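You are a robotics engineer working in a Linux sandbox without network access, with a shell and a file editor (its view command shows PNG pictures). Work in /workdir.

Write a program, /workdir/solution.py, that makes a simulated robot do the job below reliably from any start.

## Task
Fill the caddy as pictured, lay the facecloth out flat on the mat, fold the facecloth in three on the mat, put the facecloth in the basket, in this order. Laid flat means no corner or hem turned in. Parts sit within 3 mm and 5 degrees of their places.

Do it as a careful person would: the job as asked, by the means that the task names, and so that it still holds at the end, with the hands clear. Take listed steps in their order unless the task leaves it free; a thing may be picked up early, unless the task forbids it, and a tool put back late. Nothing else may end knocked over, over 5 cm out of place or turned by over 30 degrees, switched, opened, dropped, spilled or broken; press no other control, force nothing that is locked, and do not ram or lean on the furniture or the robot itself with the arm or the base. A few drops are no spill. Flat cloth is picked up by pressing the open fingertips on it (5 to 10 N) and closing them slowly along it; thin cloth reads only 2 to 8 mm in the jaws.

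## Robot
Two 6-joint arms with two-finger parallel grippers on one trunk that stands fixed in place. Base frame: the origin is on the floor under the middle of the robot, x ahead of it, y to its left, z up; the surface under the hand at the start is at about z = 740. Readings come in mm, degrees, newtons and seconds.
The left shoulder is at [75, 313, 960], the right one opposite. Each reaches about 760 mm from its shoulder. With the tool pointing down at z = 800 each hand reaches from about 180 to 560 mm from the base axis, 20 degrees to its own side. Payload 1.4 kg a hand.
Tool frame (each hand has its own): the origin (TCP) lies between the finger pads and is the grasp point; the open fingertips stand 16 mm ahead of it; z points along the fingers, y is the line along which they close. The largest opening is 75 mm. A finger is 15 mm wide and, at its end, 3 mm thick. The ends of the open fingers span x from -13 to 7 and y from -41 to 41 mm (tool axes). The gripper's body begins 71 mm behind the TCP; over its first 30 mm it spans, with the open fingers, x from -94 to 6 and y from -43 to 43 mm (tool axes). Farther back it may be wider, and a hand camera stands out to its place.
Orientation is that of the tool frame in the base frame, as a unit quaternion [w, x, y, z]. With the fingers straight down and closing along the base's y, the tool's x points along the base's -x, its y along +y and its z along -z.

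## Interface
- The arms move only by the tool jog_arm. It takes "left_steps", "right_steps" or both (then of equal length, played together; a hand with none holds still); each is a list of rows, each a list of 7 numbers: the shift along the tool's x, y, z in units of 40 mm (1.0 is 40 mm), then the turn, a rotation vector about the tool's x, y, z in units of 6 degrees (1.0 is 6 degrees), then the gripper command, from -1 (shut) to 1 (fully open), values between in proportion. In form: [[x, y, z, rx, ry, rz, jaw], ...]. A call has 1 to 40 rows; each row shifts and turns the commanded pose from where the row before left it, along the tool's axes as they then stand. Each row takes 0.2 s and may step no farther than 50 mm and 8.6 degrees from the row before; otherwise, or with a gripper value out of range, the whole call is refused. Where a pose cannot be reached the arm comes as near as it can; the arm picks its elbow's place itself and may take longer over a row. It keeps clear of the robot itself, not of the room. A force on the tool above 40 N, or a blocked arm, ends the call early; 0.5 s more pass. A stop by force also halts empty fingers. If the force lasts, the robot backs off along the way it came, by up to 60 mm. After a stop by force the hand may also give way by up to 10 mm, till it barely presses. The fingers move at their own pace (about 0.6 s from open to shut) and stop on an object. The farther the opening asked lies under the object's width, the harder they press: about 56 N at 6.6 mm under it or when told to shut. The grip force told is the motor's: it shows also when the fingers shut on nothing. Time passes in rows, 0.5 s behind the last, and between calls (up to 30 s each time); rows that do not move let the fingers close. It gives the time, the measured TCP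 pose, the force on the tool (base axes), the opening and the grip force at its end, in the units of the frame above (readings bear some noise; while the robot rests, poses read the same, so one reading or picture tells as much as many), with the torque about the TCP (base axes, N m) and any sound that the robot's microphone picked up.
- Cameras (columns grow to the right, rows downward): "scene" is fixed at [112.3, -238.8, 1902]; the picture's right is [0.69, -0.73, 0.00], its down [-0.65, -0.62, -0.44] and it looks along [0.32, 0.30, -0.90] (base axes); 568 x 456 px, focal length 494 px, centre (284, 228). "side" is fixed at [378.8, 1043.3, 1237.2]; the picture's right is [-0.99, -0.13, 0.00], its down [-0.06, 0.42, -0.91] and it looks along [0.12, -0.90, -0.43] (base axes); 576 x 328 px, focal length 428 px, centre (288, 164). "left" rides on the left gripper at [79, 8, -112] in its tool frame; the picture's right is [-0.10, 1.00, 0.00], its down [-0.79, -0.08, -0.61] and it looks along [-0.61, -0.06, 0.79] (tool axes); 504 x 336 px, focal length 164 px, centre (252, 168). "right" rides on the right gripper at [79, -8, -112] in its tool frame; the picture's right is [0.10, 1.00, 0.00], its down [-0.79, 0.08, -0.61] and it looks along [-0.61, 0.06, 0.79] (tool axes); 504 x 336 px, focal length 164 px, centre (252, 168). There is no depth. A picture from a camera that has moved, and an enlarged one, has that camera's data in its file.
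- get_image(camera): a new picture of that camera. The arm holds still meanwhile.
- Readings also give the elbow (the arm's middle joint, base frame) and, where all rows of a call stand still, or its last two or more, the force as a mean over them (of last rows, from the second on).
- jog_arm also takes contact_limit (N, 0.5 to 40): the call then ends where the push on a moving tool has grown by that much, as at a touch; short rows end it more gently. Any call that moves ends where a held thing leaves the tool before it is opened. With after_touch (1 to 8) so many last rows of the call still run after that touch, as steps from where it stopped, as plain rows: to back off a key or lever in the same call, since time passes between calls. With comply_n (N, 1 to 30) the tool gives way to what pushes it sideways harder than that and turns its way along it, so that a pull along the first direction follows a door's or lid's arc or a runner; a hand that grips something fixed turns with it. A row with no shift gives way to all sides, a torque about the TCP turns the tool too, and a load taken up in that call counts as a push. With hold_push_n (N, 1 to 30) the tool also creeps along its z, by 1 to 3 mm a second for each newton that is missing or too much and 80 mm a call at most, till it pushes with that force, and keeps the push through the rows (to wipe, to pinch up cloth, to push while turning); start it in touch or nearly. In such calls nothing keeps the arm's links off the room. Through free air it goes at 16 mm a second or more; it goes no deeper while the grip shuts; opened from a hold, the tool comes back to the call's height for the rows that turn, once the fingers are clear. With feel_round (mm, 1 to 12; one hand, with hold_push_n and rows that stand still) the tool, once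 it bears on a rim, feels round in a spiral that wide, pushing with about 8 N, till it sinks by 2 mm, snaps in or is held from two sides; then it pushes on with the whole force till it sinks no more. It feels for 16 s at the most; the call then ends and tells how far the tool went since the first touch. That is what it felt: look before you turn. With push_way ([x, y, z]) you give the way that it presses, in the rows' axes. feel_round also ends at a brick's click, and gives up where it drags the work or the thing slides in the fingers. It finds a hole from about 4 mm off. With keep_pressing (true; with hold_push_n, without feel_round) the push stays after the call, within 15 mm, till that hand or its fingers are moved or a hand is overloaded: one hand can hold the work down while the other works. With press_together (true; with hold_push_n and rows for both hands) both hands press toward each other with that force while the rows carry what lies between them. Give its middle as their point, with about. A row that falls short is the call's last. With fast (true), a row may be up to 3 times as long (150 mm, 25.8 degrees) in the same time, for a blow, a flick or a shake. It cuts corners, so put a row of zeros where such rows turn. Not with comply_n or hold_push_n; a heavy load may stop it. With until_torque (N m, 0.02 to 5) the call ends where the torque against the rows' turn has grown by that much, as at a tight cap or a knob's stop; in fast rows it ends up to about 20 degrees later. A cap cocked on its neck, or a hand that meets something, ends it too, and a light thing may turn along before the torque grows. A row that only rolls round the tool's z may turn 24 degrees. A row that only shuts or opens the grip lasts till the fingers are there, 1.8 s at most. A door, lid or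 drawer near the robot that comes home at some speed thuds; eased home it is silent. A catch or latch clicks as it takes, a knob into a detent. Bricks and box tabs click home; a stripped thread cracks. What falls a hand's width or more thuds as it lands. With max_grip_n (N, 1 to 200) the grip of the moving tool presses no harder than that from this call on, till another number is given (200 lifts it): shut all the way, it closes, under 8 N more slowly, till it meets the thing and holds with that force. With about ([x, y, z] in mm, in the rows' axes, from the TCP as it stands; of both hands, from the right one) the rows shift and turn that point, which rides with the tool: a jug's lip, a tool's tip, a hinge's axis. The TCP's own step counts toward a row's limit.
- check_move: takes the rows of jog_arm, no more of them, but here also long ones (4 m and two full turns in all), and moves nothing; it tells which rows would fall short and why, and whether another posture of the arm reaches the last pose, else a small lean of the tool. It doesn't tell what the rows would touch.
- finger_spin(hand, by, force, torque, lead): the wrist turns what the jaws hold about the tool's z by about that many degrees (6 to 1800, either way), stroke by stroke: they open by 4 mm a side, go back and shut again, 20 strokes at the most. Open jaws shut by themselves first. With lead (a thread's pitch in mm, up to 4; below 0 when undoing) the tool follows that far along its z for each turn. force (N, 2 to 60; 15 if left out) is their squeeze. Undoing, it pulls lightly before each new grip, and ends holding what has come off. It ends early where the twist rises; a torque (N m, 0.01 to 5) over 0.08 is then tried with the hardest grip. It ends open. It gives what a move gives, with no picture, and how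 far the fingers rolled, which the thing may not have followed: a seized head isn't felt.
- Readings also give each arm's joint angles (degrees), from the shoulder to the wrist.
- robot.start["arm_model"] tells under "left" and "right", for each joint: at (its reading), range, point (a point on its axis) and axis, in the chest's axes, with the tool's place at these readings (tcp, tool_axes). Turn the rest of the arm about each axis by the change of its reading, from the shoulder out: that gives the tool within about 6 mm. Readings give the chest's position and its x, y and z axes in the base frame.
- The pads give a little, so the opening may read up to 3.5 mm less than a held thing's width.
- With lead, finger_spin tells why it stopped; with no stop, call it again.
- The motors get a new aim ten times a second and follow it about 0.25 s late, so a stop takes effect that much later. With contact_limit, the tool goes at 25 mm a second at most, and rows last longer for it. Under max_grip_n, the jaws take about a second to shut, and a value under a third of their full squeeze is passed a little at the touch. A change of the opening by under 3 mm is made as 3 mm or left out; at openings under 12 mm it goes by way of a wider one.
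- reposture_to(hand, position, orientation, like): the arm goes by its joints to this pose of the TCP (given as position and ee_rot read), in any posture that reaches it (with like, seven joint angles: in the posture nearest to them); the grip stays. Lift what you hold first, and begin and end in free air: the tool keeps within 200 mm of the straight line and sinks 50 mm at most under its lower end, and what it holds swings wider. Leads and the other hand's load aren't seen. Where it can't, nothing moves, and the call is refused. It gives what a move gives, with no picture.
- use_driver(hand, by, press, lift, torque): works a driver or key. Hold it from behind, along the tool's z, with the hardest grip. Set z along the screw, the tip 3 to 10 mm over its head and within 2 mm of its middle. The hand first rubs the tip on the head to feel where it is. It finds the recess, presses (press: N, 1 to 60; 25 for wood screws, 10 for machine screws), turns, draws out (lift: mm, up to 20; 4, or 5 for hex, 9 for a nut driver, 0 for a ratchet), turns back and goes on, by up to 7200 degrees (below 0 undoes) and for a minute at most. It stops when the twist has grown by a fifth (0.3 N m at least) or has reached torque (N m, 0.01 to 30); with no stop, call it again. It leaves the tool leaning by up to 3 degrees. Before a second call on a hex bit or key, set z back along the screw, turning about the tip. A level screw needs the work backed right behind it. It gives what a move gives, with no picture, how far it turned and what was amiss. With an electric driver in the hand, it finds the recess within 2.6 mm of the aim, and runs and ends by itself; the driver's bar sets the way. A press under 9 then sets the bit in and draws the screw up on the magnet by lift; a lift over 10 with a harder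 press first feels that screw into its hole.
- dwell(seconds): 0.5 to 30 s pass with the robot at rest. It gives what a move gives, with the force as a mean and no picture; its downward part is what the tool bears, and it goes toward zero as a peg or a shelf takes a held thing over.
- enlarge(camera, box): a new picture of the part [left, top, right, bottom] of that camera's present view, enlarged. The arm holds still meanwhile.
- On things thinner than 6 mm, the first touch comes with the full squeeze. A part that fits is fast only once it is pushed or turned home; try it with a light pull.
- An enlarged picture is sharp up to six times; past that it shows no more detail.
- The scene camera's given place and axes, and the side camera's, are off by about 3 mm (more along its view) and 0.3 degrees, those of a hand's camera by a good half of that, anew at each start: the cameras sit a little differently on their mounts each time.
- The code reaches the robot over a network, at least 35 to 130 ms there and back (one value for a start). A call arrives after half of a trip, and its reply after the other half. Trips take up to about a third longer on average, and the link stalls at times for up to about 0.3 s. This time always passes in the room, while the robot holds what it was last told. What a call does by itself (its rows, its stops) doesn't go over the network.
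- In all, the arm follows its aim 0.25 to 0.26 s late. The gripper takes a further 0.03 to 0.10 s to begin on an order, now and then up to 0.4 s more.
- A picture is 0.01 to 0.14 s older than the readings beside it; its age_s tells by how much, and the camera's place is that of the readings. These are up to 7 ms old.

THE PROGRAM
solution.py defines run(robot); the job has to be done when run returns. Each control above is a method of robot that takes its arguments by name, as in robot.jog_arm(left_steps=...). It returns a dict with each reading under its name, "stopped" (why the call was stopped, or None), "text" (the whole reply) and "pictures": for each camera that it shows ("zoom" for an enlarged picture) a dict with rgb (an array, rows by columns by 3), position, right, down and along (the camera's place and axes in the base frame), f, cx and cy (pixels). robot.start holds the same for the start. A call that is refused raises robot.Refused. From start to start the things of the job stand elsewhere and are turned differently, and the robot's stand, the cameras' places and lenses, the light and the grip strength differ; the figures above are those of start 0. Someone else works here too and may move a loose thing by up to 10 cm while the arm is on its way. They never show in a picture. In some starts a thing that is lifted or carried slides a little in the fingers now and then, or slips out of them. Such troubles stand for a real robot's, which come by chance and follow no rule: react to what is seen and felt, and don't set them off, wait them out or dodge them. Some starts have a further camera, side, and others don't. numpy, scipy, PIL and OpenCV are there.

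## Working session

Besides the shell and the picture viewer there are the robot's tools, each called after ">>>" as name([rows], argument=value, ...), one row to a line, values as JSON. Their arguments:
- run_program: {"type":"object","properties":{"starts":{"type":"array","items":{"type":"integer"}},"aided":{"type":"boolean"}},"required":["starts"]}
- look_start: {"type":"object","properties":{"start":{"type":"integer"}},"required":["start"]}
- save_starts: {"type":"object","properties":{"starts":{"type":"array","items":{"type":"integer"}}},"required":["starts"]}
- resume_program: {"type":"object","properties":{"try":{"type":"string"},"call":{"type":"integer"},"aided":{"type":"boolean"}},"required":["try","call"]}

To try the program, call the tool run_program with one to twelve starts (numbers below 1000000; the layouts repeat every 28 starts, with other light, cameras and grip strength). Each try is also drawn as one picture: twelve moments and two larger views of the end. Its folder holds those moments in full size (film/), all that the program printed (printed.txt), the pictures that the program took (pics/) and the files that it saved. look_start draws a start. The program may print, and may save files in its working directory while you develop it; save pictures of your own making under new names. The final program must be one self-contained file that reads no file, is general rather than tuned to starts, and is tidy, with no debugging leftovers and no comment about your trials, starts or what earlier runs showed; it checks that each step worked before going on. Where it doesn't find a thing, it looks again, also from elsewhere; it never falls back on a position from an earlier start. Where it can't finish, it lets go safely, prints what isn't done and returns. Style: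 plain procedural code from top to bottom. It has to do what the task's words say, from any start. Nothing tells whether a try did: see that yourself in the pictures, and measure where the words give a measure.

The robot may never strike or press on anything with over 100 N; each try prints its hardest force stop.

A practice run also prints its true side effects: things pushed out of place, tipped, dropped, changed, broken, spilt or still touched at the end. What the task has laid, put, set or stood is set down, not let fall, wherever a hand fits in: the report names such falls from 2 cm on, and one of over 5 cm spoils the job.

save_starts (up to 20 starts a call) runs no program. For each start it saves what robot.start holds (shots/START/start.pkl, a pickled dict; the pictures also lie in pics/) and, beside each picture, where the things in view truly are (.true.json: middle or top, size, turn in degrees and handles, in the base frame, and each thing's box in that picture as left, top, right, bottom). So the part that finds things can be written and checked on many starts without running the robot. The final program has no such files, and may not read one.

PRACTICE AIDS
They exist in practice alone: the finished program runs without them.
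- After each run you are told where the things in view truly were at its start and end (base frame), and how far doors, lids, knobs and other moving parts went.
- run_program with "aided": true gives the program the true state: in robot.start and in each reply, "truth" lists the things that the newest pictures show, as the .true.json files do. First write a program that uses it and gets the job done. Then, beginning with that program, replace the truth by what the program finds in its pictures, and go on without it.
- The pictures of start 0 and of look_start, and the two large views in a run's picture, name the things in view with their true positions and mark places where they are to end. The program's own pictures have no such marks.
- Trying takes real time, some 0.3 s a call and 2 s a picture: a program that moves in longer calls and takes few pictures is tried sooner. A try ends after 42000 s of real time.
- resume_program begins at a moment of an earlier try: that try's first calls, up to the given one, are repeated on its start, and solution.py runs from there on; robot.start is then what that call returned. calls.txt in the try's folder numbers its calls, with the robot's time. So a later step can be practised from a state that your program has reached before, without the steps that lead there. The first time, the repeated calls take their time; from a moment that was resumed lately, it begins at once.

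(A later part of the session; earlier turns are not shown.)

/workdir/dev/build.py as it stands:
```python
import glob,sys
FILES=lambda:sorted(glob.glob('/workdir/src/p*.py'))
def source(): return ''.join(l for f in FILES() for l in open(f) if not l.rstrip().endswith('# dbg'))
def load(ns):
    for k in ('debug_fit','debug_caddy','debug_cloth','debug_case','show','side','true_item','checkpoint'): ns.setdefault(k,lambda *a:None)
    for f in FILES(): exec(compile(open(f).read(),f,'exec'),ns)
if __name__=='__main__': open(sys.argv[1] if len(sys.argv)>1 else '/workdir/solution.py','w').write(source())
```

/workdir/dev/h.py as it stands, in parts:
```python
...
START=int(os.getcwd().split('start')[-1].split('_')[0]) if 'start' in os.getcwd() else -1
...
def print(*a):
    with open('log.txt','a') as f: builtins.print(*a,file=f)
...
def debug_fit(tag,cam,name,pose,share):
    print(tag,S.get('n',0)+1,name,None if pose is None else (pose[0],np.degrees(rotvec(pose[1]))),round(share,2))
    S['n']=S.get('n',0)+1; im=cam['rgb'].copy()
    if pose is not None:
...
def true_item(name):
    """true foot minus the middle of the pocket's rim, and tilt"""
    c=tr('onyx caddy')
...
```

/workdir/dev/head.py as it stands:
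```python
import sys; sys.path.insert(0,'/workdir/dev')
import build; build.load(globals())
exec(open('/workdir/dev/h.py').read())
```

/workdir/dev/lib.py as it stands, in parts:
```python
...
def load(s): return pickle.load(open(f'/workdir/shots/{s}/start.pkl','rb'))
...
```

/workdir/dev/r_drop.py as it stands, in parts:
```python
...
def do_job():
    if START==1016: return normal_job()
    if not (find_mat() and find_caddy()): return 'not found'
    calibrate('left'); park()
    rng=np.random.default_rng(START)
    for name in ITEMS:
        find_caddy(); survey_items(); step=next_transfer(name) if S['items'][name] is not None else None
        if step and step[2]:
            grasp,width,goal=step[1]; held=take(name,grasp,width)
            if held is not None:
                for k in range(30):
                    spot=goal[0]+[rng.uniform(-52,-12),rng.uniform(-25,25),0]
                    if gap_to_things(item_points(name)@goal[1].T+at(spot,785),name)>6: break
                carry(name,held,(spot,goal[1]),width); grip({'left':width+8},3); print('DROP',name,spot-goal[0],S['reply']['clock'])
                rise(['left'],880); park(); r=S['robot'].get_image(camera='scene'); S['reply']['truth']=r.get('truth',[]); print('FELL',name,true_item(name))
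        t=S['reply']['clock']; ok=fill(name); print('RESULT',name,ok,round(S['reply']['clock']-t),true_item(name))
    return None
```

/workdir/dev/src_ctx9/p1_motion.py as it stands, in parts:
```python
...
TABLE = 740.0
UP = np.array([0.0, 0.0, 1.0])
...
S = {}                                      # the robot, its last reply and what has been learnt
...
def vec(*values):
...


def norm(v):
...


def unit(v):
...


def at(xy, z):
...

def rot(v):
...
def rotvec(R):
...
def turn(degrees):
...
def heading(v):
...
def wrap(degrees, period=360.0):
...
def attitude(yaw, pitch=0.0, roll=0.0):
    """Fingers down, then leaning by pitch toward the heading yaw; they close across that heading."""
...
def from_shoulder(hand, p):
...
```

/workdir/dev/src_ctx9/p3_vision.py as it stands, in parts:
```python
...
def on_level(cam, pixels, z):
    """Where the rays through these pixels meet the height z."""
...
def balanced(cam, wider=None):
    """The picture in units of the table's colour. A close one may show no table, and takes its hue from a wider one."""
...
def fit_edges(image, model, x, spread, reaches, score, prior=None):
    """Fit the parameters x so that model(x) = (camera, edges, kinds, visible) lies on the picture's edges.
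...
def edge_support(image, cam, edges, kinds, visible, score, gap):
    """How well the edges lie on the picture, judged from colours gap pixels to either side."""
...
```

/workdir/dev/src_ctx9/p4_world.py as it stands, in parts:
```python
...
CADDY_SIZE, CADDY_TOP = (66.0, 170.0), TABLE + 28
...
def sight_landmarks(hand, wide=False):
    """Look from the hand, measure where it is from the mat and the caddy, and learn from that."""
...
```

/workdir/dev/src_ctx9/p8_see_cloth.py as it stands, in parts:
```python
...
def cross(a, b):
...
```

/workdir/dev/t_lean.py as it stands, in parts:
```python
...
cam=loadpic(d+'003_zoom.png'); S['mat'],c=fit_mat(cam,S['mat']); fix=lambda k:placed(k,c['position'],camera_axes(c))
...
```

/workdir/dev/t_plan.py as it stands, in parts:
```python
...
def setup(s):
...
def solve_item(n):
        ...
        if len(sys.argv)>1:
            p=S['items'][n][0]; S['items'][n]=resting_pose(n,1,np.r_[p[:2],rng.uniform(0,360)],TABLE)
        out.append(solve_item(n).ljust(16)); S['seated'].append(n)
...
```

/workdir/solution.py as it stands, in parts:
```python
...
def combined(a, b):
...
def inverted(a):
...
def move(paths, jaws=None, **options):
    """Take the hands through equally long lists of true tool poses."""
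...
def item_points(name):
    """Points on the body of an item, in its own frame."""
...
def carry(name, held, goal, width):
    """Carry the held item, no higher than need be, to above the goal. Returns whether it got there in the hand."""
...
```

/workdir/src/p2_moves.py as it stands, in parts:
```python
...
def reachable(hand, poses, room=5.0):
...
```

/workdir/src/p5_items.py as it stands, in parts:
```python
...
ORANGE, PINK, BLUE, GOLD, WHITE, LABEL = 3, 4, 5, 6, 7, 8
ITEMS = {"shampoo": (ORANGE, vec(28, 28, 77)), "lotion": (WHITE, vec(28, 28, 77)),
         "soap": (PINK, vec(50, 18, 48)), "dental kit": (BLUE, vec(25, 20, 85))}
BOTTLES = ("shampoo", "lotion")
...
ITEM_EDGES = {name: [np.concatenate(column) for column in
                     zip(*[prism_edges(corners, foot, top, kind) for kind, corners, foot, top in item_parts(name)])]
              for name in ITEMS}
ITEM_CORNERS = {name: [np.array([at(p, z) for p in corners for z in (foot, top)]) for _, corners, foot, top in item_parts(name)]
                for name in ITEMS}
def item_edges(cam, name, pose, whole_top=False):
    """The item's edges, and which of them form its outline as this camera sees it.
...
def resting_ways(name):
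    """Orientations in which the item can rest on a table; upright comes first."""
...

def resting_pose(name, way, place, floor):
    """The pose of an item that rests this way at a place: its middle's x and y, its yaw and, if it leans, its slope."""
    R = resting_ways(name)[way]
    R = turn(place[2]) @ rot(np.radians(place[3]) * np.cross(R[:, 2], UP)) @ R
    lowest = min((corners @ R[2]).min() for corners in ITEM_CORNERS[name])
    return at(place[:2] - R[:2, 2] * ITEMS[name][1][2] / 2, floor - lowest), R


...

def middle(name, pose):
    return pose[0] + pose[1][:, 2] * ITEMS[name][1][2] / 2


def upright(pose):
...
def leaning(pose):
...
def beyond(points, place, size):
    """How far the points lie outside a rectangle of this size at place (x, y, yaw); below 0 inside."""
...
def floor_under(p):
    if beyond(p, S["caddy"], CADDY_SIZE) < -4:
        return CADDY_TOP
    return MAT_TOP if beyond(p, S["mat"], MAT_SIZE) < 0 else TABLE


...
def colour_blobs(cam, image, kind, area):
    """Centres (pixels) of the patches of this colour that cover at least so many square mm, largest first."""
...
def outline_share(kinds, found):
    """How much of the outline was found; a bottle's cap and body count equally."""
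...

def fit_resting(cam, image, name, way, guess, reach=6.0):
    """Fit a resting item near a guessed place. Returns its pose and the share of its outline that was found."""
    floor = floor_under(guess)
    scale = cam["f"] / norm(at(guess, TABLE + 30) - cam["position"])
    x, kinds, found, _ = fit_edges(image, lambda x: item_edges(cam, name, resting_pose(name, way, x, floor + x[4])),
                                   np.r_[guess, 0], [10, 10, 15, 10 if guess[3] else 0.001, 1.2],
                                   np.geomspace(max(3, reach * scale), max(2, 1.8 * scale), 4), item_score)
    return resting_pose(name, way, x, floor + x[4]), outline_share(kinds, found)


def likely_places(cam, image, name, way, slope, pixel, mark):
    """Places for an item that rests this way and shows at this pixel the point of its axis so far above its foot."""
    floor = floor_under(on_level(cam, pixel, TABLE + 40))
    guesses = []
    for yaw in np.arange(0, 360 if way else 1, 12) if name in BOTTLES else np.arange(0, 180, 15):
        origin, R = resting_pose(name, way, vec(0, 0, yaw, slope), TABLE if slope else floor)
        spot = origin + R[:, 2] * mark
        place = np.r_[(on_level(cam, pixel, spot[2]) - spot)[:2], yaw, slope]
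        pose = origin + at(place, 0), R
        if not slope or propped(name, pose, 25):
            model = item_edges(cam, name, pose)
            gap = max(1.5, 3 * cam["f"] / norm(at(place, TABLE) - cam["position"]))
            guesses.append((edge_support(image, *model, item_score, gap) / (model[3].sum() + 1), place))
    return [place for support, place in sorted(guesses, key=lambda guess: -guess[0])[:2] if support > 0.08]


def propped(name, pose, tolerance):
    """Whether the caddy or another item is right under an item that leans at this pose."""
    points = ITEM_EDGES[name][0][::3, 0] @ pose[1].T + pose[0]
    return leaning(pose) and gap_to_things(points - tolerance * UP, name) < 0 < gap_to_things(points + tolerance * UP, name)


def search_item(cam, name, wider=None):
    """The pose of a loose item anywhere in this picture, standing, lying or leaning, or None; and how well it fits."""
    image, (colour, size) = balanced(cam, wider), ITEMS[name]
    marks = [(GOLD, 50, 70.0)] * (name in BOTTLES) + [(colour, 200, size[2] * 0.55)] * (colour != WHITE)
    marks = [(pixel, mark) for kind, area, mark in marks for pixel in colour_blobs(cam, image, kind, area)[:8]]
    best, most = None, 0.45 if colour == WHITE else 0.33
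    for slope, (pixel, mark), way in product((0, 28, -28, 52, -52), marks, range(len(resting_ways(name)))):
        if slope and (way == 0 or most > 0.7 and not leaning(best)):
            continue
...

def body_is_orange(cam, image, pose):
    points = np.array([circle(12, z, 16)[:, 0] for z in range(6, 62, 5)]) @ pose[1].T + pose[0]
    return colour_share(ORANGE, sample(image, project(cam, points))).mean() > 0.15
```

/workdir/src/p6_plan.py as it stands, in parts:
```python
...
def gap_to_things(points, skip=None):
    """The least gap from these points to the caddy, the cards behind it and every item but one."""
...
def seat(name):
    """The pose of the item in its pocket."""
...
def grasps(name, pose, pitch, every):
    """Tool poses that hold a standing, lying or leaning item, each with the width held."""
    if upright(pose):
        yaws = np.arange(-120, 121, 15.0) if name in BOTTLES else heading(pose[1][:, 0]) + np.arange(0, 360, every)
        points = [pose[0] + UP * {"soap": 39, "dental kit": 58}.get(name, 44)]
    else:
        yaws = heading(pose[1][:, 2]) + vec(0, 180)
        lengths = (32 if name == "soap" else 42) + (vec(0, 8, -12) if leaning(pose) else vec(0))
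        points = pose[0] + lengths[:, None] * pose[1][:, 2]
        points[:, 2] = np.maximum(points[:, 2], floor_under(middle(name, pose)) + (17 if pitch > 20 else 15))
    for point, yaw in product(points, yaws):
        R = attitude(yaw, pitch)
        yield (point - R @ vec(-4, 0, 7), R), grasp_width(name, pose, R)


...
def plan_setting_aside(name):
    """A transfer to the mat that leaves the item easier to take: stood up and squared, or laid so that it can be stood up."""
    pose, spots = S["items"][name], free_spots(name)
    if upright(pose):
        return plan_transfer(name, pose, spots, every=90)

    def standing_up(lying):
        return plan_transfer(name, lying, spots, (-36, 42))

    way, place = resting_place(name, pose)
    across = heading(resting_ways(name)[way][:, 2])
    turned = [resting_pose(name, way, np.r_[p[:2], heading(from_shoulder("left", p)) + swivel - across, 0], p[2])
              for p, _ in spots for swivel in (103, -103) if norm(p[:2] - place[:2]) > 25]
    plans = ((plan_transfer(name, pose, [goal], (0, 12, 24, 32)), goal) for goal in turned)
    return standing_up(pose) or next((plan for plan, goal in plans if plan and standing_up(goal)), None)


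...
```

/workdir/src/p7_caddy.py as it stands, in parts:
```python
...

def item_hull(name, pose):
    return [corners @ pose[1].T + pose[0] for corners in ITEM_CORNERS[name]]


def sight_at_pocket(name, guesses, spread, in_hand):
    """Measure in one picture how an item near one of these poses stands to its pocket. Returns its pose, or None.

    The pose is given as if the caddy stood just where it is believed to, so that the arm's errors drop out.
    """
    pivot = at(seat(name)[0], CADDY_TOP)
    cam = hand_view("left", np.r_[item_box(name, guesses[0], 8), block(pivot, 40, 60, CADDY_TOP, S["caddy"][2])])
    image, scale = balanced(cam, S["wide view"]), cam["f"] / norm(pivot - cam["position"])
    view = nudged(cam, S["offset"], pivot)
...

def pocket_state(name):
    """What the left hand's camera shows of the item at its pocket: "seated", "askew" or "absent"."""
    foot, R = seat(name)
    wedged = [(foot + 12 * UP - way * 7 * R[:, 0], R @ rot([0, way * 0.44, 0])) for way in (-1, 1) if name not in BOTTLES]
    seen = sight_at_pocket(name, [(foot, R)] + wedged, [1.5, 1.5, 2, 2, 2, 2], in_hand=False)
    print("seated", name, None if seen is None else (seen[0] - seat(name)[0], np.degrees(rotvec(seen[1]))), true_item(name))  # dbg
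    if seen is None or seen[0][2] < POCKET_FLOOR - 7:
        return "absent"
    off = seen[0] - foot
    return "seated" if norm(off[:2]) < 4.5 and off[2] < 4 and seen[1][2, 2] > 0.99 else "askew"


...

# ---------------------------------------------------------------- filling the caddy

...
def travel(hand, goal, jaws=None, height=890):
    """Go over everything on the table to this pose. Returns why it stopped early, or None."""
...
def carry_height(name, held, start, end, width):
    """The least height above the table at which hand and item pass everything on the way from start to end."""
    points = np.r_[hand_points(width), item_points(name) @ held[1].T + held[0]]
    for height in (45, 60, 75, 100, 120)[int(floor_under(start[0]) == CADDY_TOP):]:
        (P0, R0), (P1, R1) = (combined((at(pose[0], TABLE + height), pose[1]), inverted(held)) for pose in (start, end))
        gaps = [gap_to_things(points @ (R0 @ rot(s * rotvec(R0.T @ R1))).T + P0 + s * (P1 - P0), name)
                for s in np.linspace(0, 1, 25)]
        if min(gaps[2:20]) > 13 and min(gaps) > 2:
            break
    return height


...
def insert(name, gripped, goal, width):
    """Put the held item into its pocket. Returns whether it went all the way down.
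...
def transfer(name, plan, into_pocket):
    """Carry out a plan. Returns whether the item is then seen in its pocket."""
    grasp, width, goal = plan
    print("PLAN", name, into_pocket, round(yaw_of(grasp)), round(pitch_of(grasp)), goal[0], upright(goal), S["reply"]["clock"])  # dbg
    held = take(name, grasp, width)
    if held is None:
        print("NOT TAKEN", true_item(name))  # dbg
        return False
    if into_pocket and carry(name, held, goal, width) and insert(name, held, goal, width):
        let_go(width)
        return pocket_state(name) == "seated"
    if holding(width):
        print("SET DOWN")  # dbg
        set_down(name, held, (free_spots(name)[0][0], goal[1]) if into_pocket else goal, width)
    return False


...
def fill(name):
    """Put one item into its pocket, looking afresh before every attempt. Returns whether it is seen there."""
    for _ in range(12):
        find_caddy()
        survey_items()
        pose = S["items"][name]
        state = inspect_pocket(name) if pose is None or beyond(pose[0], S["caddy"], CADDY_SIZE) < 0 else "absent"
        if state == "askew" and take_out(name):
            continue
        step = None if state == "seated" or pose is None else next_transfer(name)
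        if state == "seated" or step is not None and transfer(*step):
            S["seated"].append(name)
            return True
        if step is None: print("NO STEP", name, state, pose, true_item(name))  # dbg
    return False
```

```bash
cd /workdir; grep -H "^STOPPED.*left the tool" runs/0[123]*/log.txt | sed -e 's/: the held thing left the tool; the commanded pose is now the measured one//' -e 's/array//g' -e 's/  */ /g' -e 's/runs.//' -e 's/.log.txt:STOPPED//' -e 's/stopped in//' | cut -c1-95; cat dev/t_seat2.py | sed -n 1,3p >/dev/null; ls runs/0[123]*/log.txt | wc -l
```

```text
014_start0  row 16 (right hand)
014_start3  row 2 (right hand)
016_start112 165.8  row 6 (left hand) 10 {'left': (([454.9, 293.2, 832.4]), ([ 0.1, 34.7, 92.6,
016_start116 149.3  row 6 (left hand) 16 {'left': (([281.3, 369.9, 881.3]), ([-19.9, 0.9, 126. 
016_start117 50.0  row 5 (left hand) 11 {'left': (([498.2, 285.8, 834.9]), ([ 0.8, 25.8, 110.6,
016_start119 493.0  row 4 (right hand) 8 {'right': (([509. , 103.3, 767.4]), ([42.5, 74.8, 35.8
017_start124 194.9  row 6 (right hand) 8 {'right': (([ 416.1, -150.7, 762.1]), ([ 26.4, 49. , 8
017_start126 125.0  row 6 (left hand) 16 {'left': (([346.2, 184. , 883.7]), ([ 23.8, 10. , 114.
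017_start126 329.9  row 6 (right hand) 8 {'right': (([ 351.1, -341. , 763. ]), ([ 1.3, 27.7, 12
017_start128 251.6  row 6 (right hand) 8 {'right': (([ 415.9, -263.5, 762.9]), ([ 12.1, 36.7, 1
017_start131 362.4  row 3 (right hand) 10 {'left': (([445.2, 114.6, 789.2]), ([23.5, 48.1, 80. 
020_start142 371.2  row 2 (right hand) 2 {'left': (([334.6, 72.3, 769. ]), ([ 37.4, 36.9, 105.7
020_start147 124.2  row 7 (left hand) 13 {'left': (([509.7, 345.5, 832.7]), ([ -7.3, 42.2, 79.6
023_start155 245.0  row 1 (left hand) 3 {'left': (([396.4, 66.9, 788.3]), ([28.8, 42.1, 91.8, 4
024_start160 121.6  row 11 (left hand) 17 {'left': (([502.6, 281.4, 837.2]), ([ 2.3, 30.2, 100.
024_start160 338.5  row 14 (left hand) 16 {'left': (([387.2, 136. , 812. ]), ([ 28.5, 13.7, 139
026_start1001 265.2  row 7 (right hand) 18 {'right': (([ 444.6, -211.1, 812.6]), ([10.6, 33.9, 
028_start259 256.0  row 4 (right hand) 8 {'right': (([572.3, 93.4, 770.9]), ([38.6, 76.3, 36.4,
028_start261 367.4  row 5 (left hand) 8 {'left': (([423.4, 250.7, 768.5]), ([ 0.2, 35.4, 110. ,
028_start261 753.1  row 13 (left hand) 32 {'left': (([ 451.6, 144.1, 1012.2]), ([21.2, 28.1, 61
028_start262 222.7  row 5 (right hand) 8 {'right': (([454. , -18.8, 767.2]), ([32.7, 68.3, 46.6
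028_start262 727.9  row 10 (right hand) 16 {'left': (([579.4, 94.5, 878.8]), ([21.4, 62.2, 33.9
028_start273 53.8  row 6 (left hand) 7 {'left': (([608.6, 309.3, 836.3]), ([ 0.5, 48.2, 72.4, 2
028_start273 111.3  row 7 (left hand) 10 {'left': (([556.2, 310.9, 835.8]), ([-1.2, 36. , 94.4,
029_start281 450.4  row 2 (left hand) 2 {'left': (([393. , -39.9, 871.6]), ([39.9, 56.2, 46.9, 
029_start282 273.6  row 6 (right hand) 8 {'right': (([498.1, 6.6, 769.7]), ([ 33.9, 70.4, 41.1,
029_start282 300.0  row 5 (left hand) 8 {'left': (([432.8, -11.9, 770.6]), ([38.6, 70.8, 40.9, 
029_start284 178.4  row 6 (right hand) 8 {'right': (([ 304.9, -289.6, 760.9]), ([ 12.4, 17.9, 1
029_start285 274.2  row 6 (left hand) 8 {'left': (([ 587.1, -111.5, 776. ]), ([ 36.2, 77.6, 36.
029_start289 252.2  row 4 (right hand) 8 {'right': (([504.2, 168.8, 782.7]), ([47. , 73.9, 39. 
029_start293 227.5  row 4 (left hand) 8 {'left': (([490.5, -11. , 774.2]), ([34.6, 71.3, 38.5, 
029_start293 453.2  row 2 (left hand) 2 {'left': (([399.7, 29.2, 794. ]), ([33. , 52.5, 71.8, 5
036_start312 394.8  row 6 (left hand) 6 {'left': (([350.9, 11.3, 795.1]), ([39.4, 40.4, 92.9, 4
036_start317 177.8  row 4 (left hand) 20 {'left': (([371.2, 86.9, 831.4]), ([ 34.1, 29. , 102. 
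117
```

```bash
cd /workdir; python3 - <<'EOF'
def sub(f,a,b):
    s=open(f).read(); assert s.count(a)==1,(f,a,s.count(a)); open(f,'w').write(s.replace(a,b))
def span(f,a,b,new):
    s=open(f).read(); i=s.index(a); j=s.index(b,i); open(f,'w').write(s[:i]+new+s[j:])
p5,p6,p7='src/p5_items.py','src/p6_plan.py','src/p7_caddy.py'
span(p5,'def resting_pose','def middle(','''def resting_pose(name, way, place):
    """The pose of an item that rests this way at a place: (x and y of its middle, yaw, slope if it leans, floor)."""
    R = resting_ways(name)[way]
    R = turn(place[2]) @ rot(np.radians(place[3]) * np.cross(R[:, 2], UP)) @ R
    return at(place[:2] - R[:2, 2] * ITEMS[name][1][2] / 2, place[4] - lowest(name, (0 * UP, R))), R


def resting_place(name, pose):
    """The way in which the item rests at this pose, and its place."""
    centre, axis = middle(name, pose), pose[1][:, 2]
    floor = CADDY_TOP if lowest(name, pose) > CADDY_TOP - 12 else floor_under(centre)
    if upright(pose):
        return 0, np.r_[centre[:2], heading(pose[1][:, 0]), 0, floor]
    way = 1 + int(np.argmax([abs(R[2] @ pose[1][2]) for R in resting_ways(name)[1:]]))
    yaw = heading(axis) - heading(resting_ways(name)[way][:, 2])
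    return way, np.r_[centre[:2], yaw, np.degrees(np.arcsin(axis[2])) * leaning(pose), floor]


def item_hull(name, pose):
    return [corners @ pose[1].T + pose[0] for corners in ITEM_CORNERS[name]]


def lowest(name, pose):
    return min(corners[:, 2].min() for corners in item_hull(name, pose))


''')
span(p7,'def item_hull','def sight_at_pocket','')
sub(p5,'''    if beyond(p, S["caddy"], CADDY_SIZE) < -4:
        return CADDY_TOP
''','')
span(p5,'def fit_resting','def body_is_orange','''def fit_resting(cam, image, name, way, guess, reach=6.0):
    """Fit a resting item near a guessed place. Returns its pose and the share of its outline that was found."""
    scale = cam["f"] / norm(at(guess, TABLE + 30) - cam["position"])
    x, kinds, found, _ = fit_edges(image, lambda x: item_edges(cam, name, resting_pose(name, way, x)),
                                   guess, [10, 10, 15, 10 if guess[3] else 0.001, 1.2],
                                   np.geomspace(max(3, reach * scale), max(2, 1.8 * scale), 4), item_score)
    return resting_pose(name, way, x), outline_share(kinds, found)


def can_rest(name, pose, slack):
    """Whether an item can stay at this pose: leaning on something, on top of the caddy, or clear of it."""
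    points = ITEM_EDGES[name][0][::3, 0] @ pose[1].T + pose[0]
    if leaning(pose):
        return gap_to_things(points - 2 * slack * UP, name) < 0 < gap_to_things(points + 2 * slack * UP, name)
    if lowest(name, pose) > CADDY_TOP - 12:
        return beyond(middle(name, pose), S["caddy"], CADDY_SIZE) < slack - 2
    return beyond(points[points[:, 2] < CADDY_TOP], S["caddy"], CADDY_SIZE).min() > -slack


def likely_places(cam, image, name, way, slope, floor, pixel, mark):
    """Places for an item that rests this way and shows at this pixel the point of its axis that is mark above its foot."""
    guesses = []
    for yaw in np.arange(0, 360 if way else 1, 12) if name in BOTTLES else np.arange(0, 180, 15):
        origin, R = resting_pose(name, way, vec(0, 0, yaw, slope, floor))
        spot = origin + R[:, 2] * mark
        place = np.r_[(on_level(cam, pixel, spot[2]) - spot)[:2], yaw, slope, floor]
        pose = origin + at(place, 0), R
        if can_rest(name, pose, 14):
            model = item_edges(cam, name, pose)
            gap = max(1.5, 3 * cam["f"] / norm(at(place, TABLE) - cam["position"]))
            guesses.append((edge_support(image, *model, item_score, gap) / (model[3].sum() + 1), place))
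    return [place for support, place in sorted(guesses, key=lambda guess: -guess[0])[:2] if support > 0.08]


def search_item(cam, name, wider=None):
    """The pose of a loose item anywhere in this picture, standing, lying or leaning, or None; and how well it fits."""
    image, (colour, size) = balanced(cam, wider), ITEMS[name]
    marks = [(GOLD, 50, 70.0)] * (name in BOTTLES) + [(colour, 200, size[2] * 0.55)] * (colour != WHITE)
    marks = [(pixel, mark) for kind, area, mark in marks for pixel in colour_blobs(cam, image, kind, area)[:8]]
    manners = [(0, False), (0, True), (28, False), (-28, False), (52, False), (-52, False)]
    best, most = None, 0.45 if colour == WHITE else 0.33
    for (slope, on_caddy), (pixel, mark), way in product(manners, marks, range(len(resting_ways(name)))):
        if slope and (way == 0 or most > 0.7 and not leaning(best)):
            continue
        floor = CADDY_TOP if on_caddy else floor_under(on_level(cam, pixel, TABLE + 40))
        for place in likely_places(cam, image, name, way, slope, floor, pixel, mark):
            pose, share = fit_resting(cam, image, name, way, place)
            share -= 0.08 * (way > 0) + 0.05 * (slope != 0) + 0.03 * on_caddy
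            if share > most and leaning(pose) == (slope != 0) and can_rest(name, pose, 6) \\
                    and (name not in BOTTLES or body_is_orange(cam, image, pose) == (colour == ORANGE)):
                best, most = pose, share
    debug_fit("search", cam, name, best, most)  # dbg
    return best, most


''')
sub(p6,'floor_under(middle(name, pose)) + (17','resting_place(name, pose)[1][4] + (17')
sub(p6,'''np.r_[p[:2], heading(from_shoulder("left", p)) + swivel - across, 0], p[2])''','''np.r_[p[:2], heading(from_shoulder("left", p)) + swivel - across, 0, p[2]])''')
sub(p6,'(0, 12, 24, 32)), goal)','(0, 12, 24, 32, 42, 52)), goal)')
sub(p7,'[int(floor_under(start[0]) == CADDY_TOP):]','[int(lowest(name, start) > CADDY_TOP - 12):]')
span(p7,'def pocket_state','# ---------------------------------------------------------------- filling','''def seen_in_pocket(name):
    """The pose in which the left hand's camera shows the item in its pocket, seated or wedged, or None."""
    foot, R = seat(name)
    wedged = [(foot + 12 * UP - way * 7 * R[:, 0], R @ rot([0, way * 0.44, 0])) for way in (-1, 1) if name not in BOTTLES]
    seen = sight_at_pocket(name, [(foot, R)] + wedged, [1.5, 1.5, 2, 2, 2, 2], in_hand=False)
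    print("seated", name, None if seen is None else (seen[0] - seat(name)[0], np.degrees(rotvec(seen[1]))), true_item(name))  # dbg
    return seen


def seated(name, pose):
    if pose is None:
        return False
    off = pose[0] - seat(name)[0]
    return norm(off[:2]) < 4.5 and -7 < off[2] < 4 and pose[1][2, 2] > 0.99


def inspect_pocket(name):
    """Look from two sides whether the item is "seated" in its pocket, "askew" in it, or "absent"."""
    poses = []
    for aside in (-50, 50):
        views = [(seat(name)[0] + [0, aside, 130], attitude(S["caddy"][2], pitch)) for pitch in range(10, 60, 5)]
        travel("left", next((view for view in views if reachable("left", [view])), views[-1]), {"left": 75})
        sight_landmarks("left")
        S["offset"] = np.zeros(6)
        poses.append(seen_in_pocket(name))
        if poses[-1] is None:
            return "absent"
    first, second = poses
    if norm(middle(name, first) - middle(name, second)) > 8 or norm(first[1][:, 2] - second[1][:, 2]) > 0.14:
        return "absent"
    return "seated" if seated(name, first) or seated(name, second) else "askew"


''')
sub(p7,'return pocket_state(name) == "seated"','return seated(name, seen_in_pocket(name))')
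sub(p7,'beyond(pose[0], S["caddy"], CADDY_SIZE) < 0 else "absent"','beyond(middle(name, pose), S["caddy"], CADDY_SIZE) < 10 else "absent"')
EOF
python3 dev/t_lean.py | cut -c1-110; OMP_NUM_THREADS=1 timeout 550 python3 dev/t_research.py '02[346]' | sed 's/array//g' | head -30
```

```text
[523.4  14.8   0. ] [603.8 316.2   0.1]
52 1292 shampoo (1, array([550.9, 299.1,  89.5,  30.2, 740. ])) 0.59 2.1s | [550.9 299.1 771.4] | lotion (0, a
53 1200 shampoo (1, array([550.7, 298.9,  92.9,  31.3, 740. ])) 0.48 3.2s | [550.7 298.9 772. ] | lotion (0, a
55 2976 shampoo None 0.33 1.7s | lotion None 0.45 1.2s | soap (0, array([472.8, 336.7, 148.6,   0. , 740. ])) 
56 3322 shampoo (1, array([550.7, 298.4,  91.1,  30.8, 740. ])) 0.71 2.2s | [550.7 298.4 771.6] | lotion None 
57 1292 shampoo (1, array([550.9, 299.1,  89.5,  30.4, 740. ])) 0.63 2.5s | [550.9 299.1 771.4] | lotion (0, a
58 2976 shampoo (1, array([550.7, 298.4,  91.2,  30.5, 740. ])) 0.66 2.6s | [550.7 298.4 771.5] | lotion None 
59 3322 shampoo (1, array([550.7, 298.4,  91.1,  30.7, 740. ])) 0.69 2.9s | [550.7 298.4 771.6] | lotion None 
60 1292 shampoo (1, array([549.4, 296.6,  84.1,  42.1, 740. ])) 0.71 2.6s | [549.4 296.6 776.2] | lotion (0, a
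61 1200 shampoo (1, array([550.8, 298.7,  90.4,  31. , 740. ])) 0.61 2.2s | [550.8 298.7 771.8] | lotion (0, a
627 [0.5, 3.2, 12.7]
```

```bash
cd /workdir; cat > dev/t_fell.py <<'EOF'
# replay the first searches after each deliberate drop, against the truth in the log
import sys,re; sys.path.insert(0,'/workdir/dev')
from lib import *
import build,time,builtins; build.load(globals())
from multiprocessing import Pool
np.set_printoptions(precision=0,suppress=True,linewidth=200)
jobs=[]
for d in sorted(glob.glob(f'runs/{sys.argv[1]}_*')):
    cur=None
    for l in open(d+'/log.txt'):
        m=re.match(r'FELL (.*) TRUE \[(.*)\] tilt (\d+)',l)
        if m: cur=(m[1],np.array(m[2].split(),float),int(m[3])); k=0
        elif cur and re.match(r'(RESULT|TAKE OUT|carry|SET)',l): cur=None
        elif cur and k<4:
            m=re.match(r'search (\d+) '+cur[0],l)
            if m: jobs.append((f'{d}/s{int(m[1]):02d}_search.pkl',)+cur); k+=1
def one(j):
    f,n,t,tilt=j; D=pickle.load(open(f,'rb')); S.update(caddy=D['caddy'],mat=D['mat'],items=D['items'],seated=D['seated'])
    true=t+at(seat(n)[0],CADDY_TOP)+UP*ITEMS[n][1][2]/2; t0=time.time(); p,s=search_item(D['cam'],n)
    e=lambda p:None if p is None else round(norm(middle(n,p)-true))
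    return f[9:-11],n,t,tilt,'hand' if D['cam']['position'][2]<1300 else round(D['cam']['f']),'old',e(D['pose']),'new',e(p),round(s,2),p and resting_place(n,p),round(time.time()-t0,1)
with Pool(8) as P: R=P.map(one,jobs)
builtins.print(len(R),'good old',sum(r[6] is not None and r[6]<7 for r in R),'new',sum(r[8] is not None and r[8]<7 for r in R))
for r in R:
    if r[8] is None or r[8]>=7: builtins.print(*r)
EOF
OMP_NUM_THREADS=1 python3 dev/t_fell.py 036 | sed -e 's/array//g' -e 's/  */ /g'
```

```text
74 good old 49 new 65
start312/s06 shampoo [-28. -10. -0.] 0 989 old 21 new 50 0.82 (1, ([491., 392., 149., -48., 740.])) 15.7
start312/s11 shampoo [-28. -10. -0.] 0 989 old 1 new 50 0.82 (1, ([491., 392., 149., -48., 740.])) 9.3
start312/s42 soap [-31. -9. 0.] 0 hand old 29 new None 0.33 None 0.3
start316/s20 lotion [163. 183. -52.] 90 830 old None new None 0.45 None 1.6
start316/s23 lotion [163. 183. -52.] 90 850 old 257 new 257 0.47 (1, ([529., 334., 9., -0., 768.])) 10.2
start316/s24 lotion [163. 183. -52.] 90 2030 old None new None 0.45 None 8.5
start316/s27 lotion [163. 183. -52.] 90 hand old None new None 0.45 None 3.5
start317/s20 lotion [-130. -15. -52.] 90 955 old None new None 0.45 None 6.8
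start318/s08 shampoo [ 24. 1. -24.] 90 2560 old None new None 0.33 None 7.0
```

```bash
cd /workdir; python3 - <<'EOF'
def sub(f,a,b):
    s=open(f).read(); assert s.count(a)==1,(f,a,s.count(a)); open(f,'w').write(s.replace(a,b))
p5='src/p5_items.py'
sub(p5,'''        if can_rest(name, pose, 14):
''','''        end_on = slope != 0 and abs(R[:, 2] @ unit(cam["position"] - pose[0])) > 0.85
        if not end_on and can_rest(name, pose, 14):
''')
sub('dev/t_plan.py',"np.r_[p[:2],rng.uniform(0,360)],TABLE)","np.r_[p[:2],rng.uniform(0,360),0,TABLE])")
EOF
OMP_NUM_THREADS=1 python3 dev/t_fell.py 036 | sed -e 's/array//g' -e 's/  */ /g' | head -4
cat > dev/t_plan_fell.py <<'EOF'
import sys; sys.path.insert(0,'/workdir/dev')
from t_plan import *
import builtins
from multiprocessing import Pool
def one(k):
    rng=np.random.default_rng(k); s=int(rng.integers(28)); setup(s); i=int(rng.integers(4)); n=list(ITEMS)[i]; S['seated']=list(ITEMS)[:i]
    kind=('lean','lie near','lie top','stand top')[k%4]
    for _ in range(5000):
        p=S['caddy'][:2]+[rng.uniform(-95,20),rng.uniform(-130,130)]; way=int(rng.integers(1,len(resting_ways(n))))*(kind!='stand top')
        pose=resting_pose(n,way,np.r_[p,rng.uniform(0,360),rng.choice([-1,1])*rng.uniform(22,60)*(kind=='lean'),CADDY_TOP if 'top' in kind else TABLE])
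        pts=ITEM_EDGES[n][0][:,0]@pose[1].T+pose[0]
        if can_rest(n,pose,1) and gap_to_things(pts+UP*('top' in kind),n)>-1 and gap_to_things(pts,n)<25: break
    S['items'][n]=pose; t=time.time(); r=solve_item(n)
    return kind,n,int(S['caddy'][0]),np.r_[p-S['caddy'][:2],wrap(heading(pose[1][:,2])),resting_place(n,pose)[1][3]],r,round(time.time()-t)
with Pool(8) as P: R=P.map(one,range(160),1)
for kind in ('lean','lie near','lie top','stand top'):
    r=[x for x in R if x[0]==kind]; builtins.print(kind,sum('NONE' not in x[4] and 'LOOP' not in x[4] for x in r),len(r),max(x[5] for x in r))
for x in sorted(R,key=lambda x:x[0]):
    if 'NONE' in x[4] or 'LOOP' in x[4]: builtins.print(*x)
EOF
OMP_NUM_THREADS=1 timeout 500 python3 dev/t_plan_fell.py
```

```text
74 good old 49 new 67
start312/s42 soap [-31. -9. 0.] 0 hand old 29 new None 0.33 None 0.3
start316/s20 lotion [163. 183. -52.] 90 830 old None new None 0.45 None 1.4
start316/s23 lotion [163. 183. -52.] 90 850 old 257 new 257 0.47 (1, ([529., 334., 9., -0., 768.])) 8.7
lean 24 40 15
lie near 30 40 8
lie top 28 40 12
stand top 39 40 2
lean dental kit 600 [  12. -106.  112.   27.] NONE 5
lean lotion 550 [-37. 113.  85. -29.] NONE 15
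lean lotion 650 [  7. -98.  22.  30.] NONE 1
lean shampoo 650 [ -43.   91. -156.  -40.] NONE 2
lean shampoo 600 [-33.  98.  -1.  27.] NONE 2
lean soap 550 [  7. 112. -15.  59.] NONE 1
lean shampoo 550 [-93.   8.  12. -52.] NONE 14
lean soap 600 [-61.   0. -37.  48.] NONE 1
lean dental kit 550 [ -20. -104.  146.   29.] NONE 0
lean dental kit 550 [ -10. -102.   43.   36.] NONE 0
lean soap 600 [ 10. 117. -26.  35.] NONE 1
lean soap 550 [  1. 113.  26. -53.] NONE 1
lean dental kit 650 [ -38. -112.  -81.  -24.] NONE 7
lean soap 650 [-53.  90. -76.  57.] NONE 6
lean shampoo 650 [  3. -99.  12.  27.] NONE 2
lean shampoo 550 [-88.  36. -25. -41.] NONE 4
lie near dental kit 600 [ -35. -100.  179.    0.] NONE 0
lie near shampoo 550 [-50. -31. -82.   0.] NONE 1
lie near lotion 650 [-30. 106.   2.   0.] NONE 0
lie near lotion 650 [ -6. 129.  93.   0.] NONE 8
lie near shampoo 650 [ -41. -107.  -64.    0.] NONE 3
lie near lotion 600 [ 20. 116. -21.   0.] NONE 0
lie near soap 650 [ -38.  116. -129.    0.] NONE 0
lie near dental kit 550 [-59. -90. -29.   0.] NONE 1
lie near dental kit 600 [-63. -19.  78.   0.] NONE 1
lie near dental kit 650 [-51.  21. -87.   0.] NONE 0
lie top dental kit 650 [  8. -70. -38.   0.] NONE 3
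lie top lotion 650 [ -3. -21. -53.   0.] NONE 9
lie top lotion 650 [   9.  -68. -120.    0.] NONE 9
lie top dental kit 550 [ 16. -45. 169.   0.] NONE 0
lie top dental kit 650 [ 15. -75. 110.   0.] NONE 3
lie top dental kit 550 [ 17. -81.  75.   0.] NONE 2
lie top dental kit 650 [ 17. -77. -15.   0.] NONE 2
lie top soap 550 [  -1.   69. -140.    0.] NONE 0
lie top shampoo 650 [ -4.  58. -74.   0.] NONE 12
lie top dental kit 550 [ -30.   73. -107.    0.] NONE 0
lie top dental kit 650 [-32.  81. -98.   0.] NONE 0
lie top dental kit 650 [ 11. -79.  47.   0.] NONE 3
stand top soap 550 [-30.   3.   0.   0.] NONE 0
```

```bash
cd /workdir; python3 - <<'EOF'
s=open('dev/r_drop.py').read()
s=s.replace("START==1016","START>1000")
s=s.replace("""                carry(name,held,(spot,goal[1]),width); grip""","""                R=goal[1]
                if (START+list(ITEMS).index(name))%2:
                    L=ITEMS[name][1][2]; spot=goal[0]+[-33-ITEMS[name][1][0]/2-rng.uniform(0.15,0.42)*L,rng.uniform(-25,25),0]
                    R=turn(rng.uniform(-25,25))@rot([0,np.radians(24 if name!='soap' else 45),0])@R
                    if gap_to_things(item_points(name)@R.T+at(spot,752),name)<0: R=goal[1]
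                carry(name,held,(spot,R),width)
                if R is not goal[1]: move({'left':[combined((at(spot,752+8*(name=='soap')),R),inverted(held))]},speed=80)
                grip""").replace("width+8},3)","width+14},4)")
open('dev/r_drop.py','w').write(s)
EOF
cat dev/head.py dev/r_drop.py > solution.py
```

```text
(no output)
```

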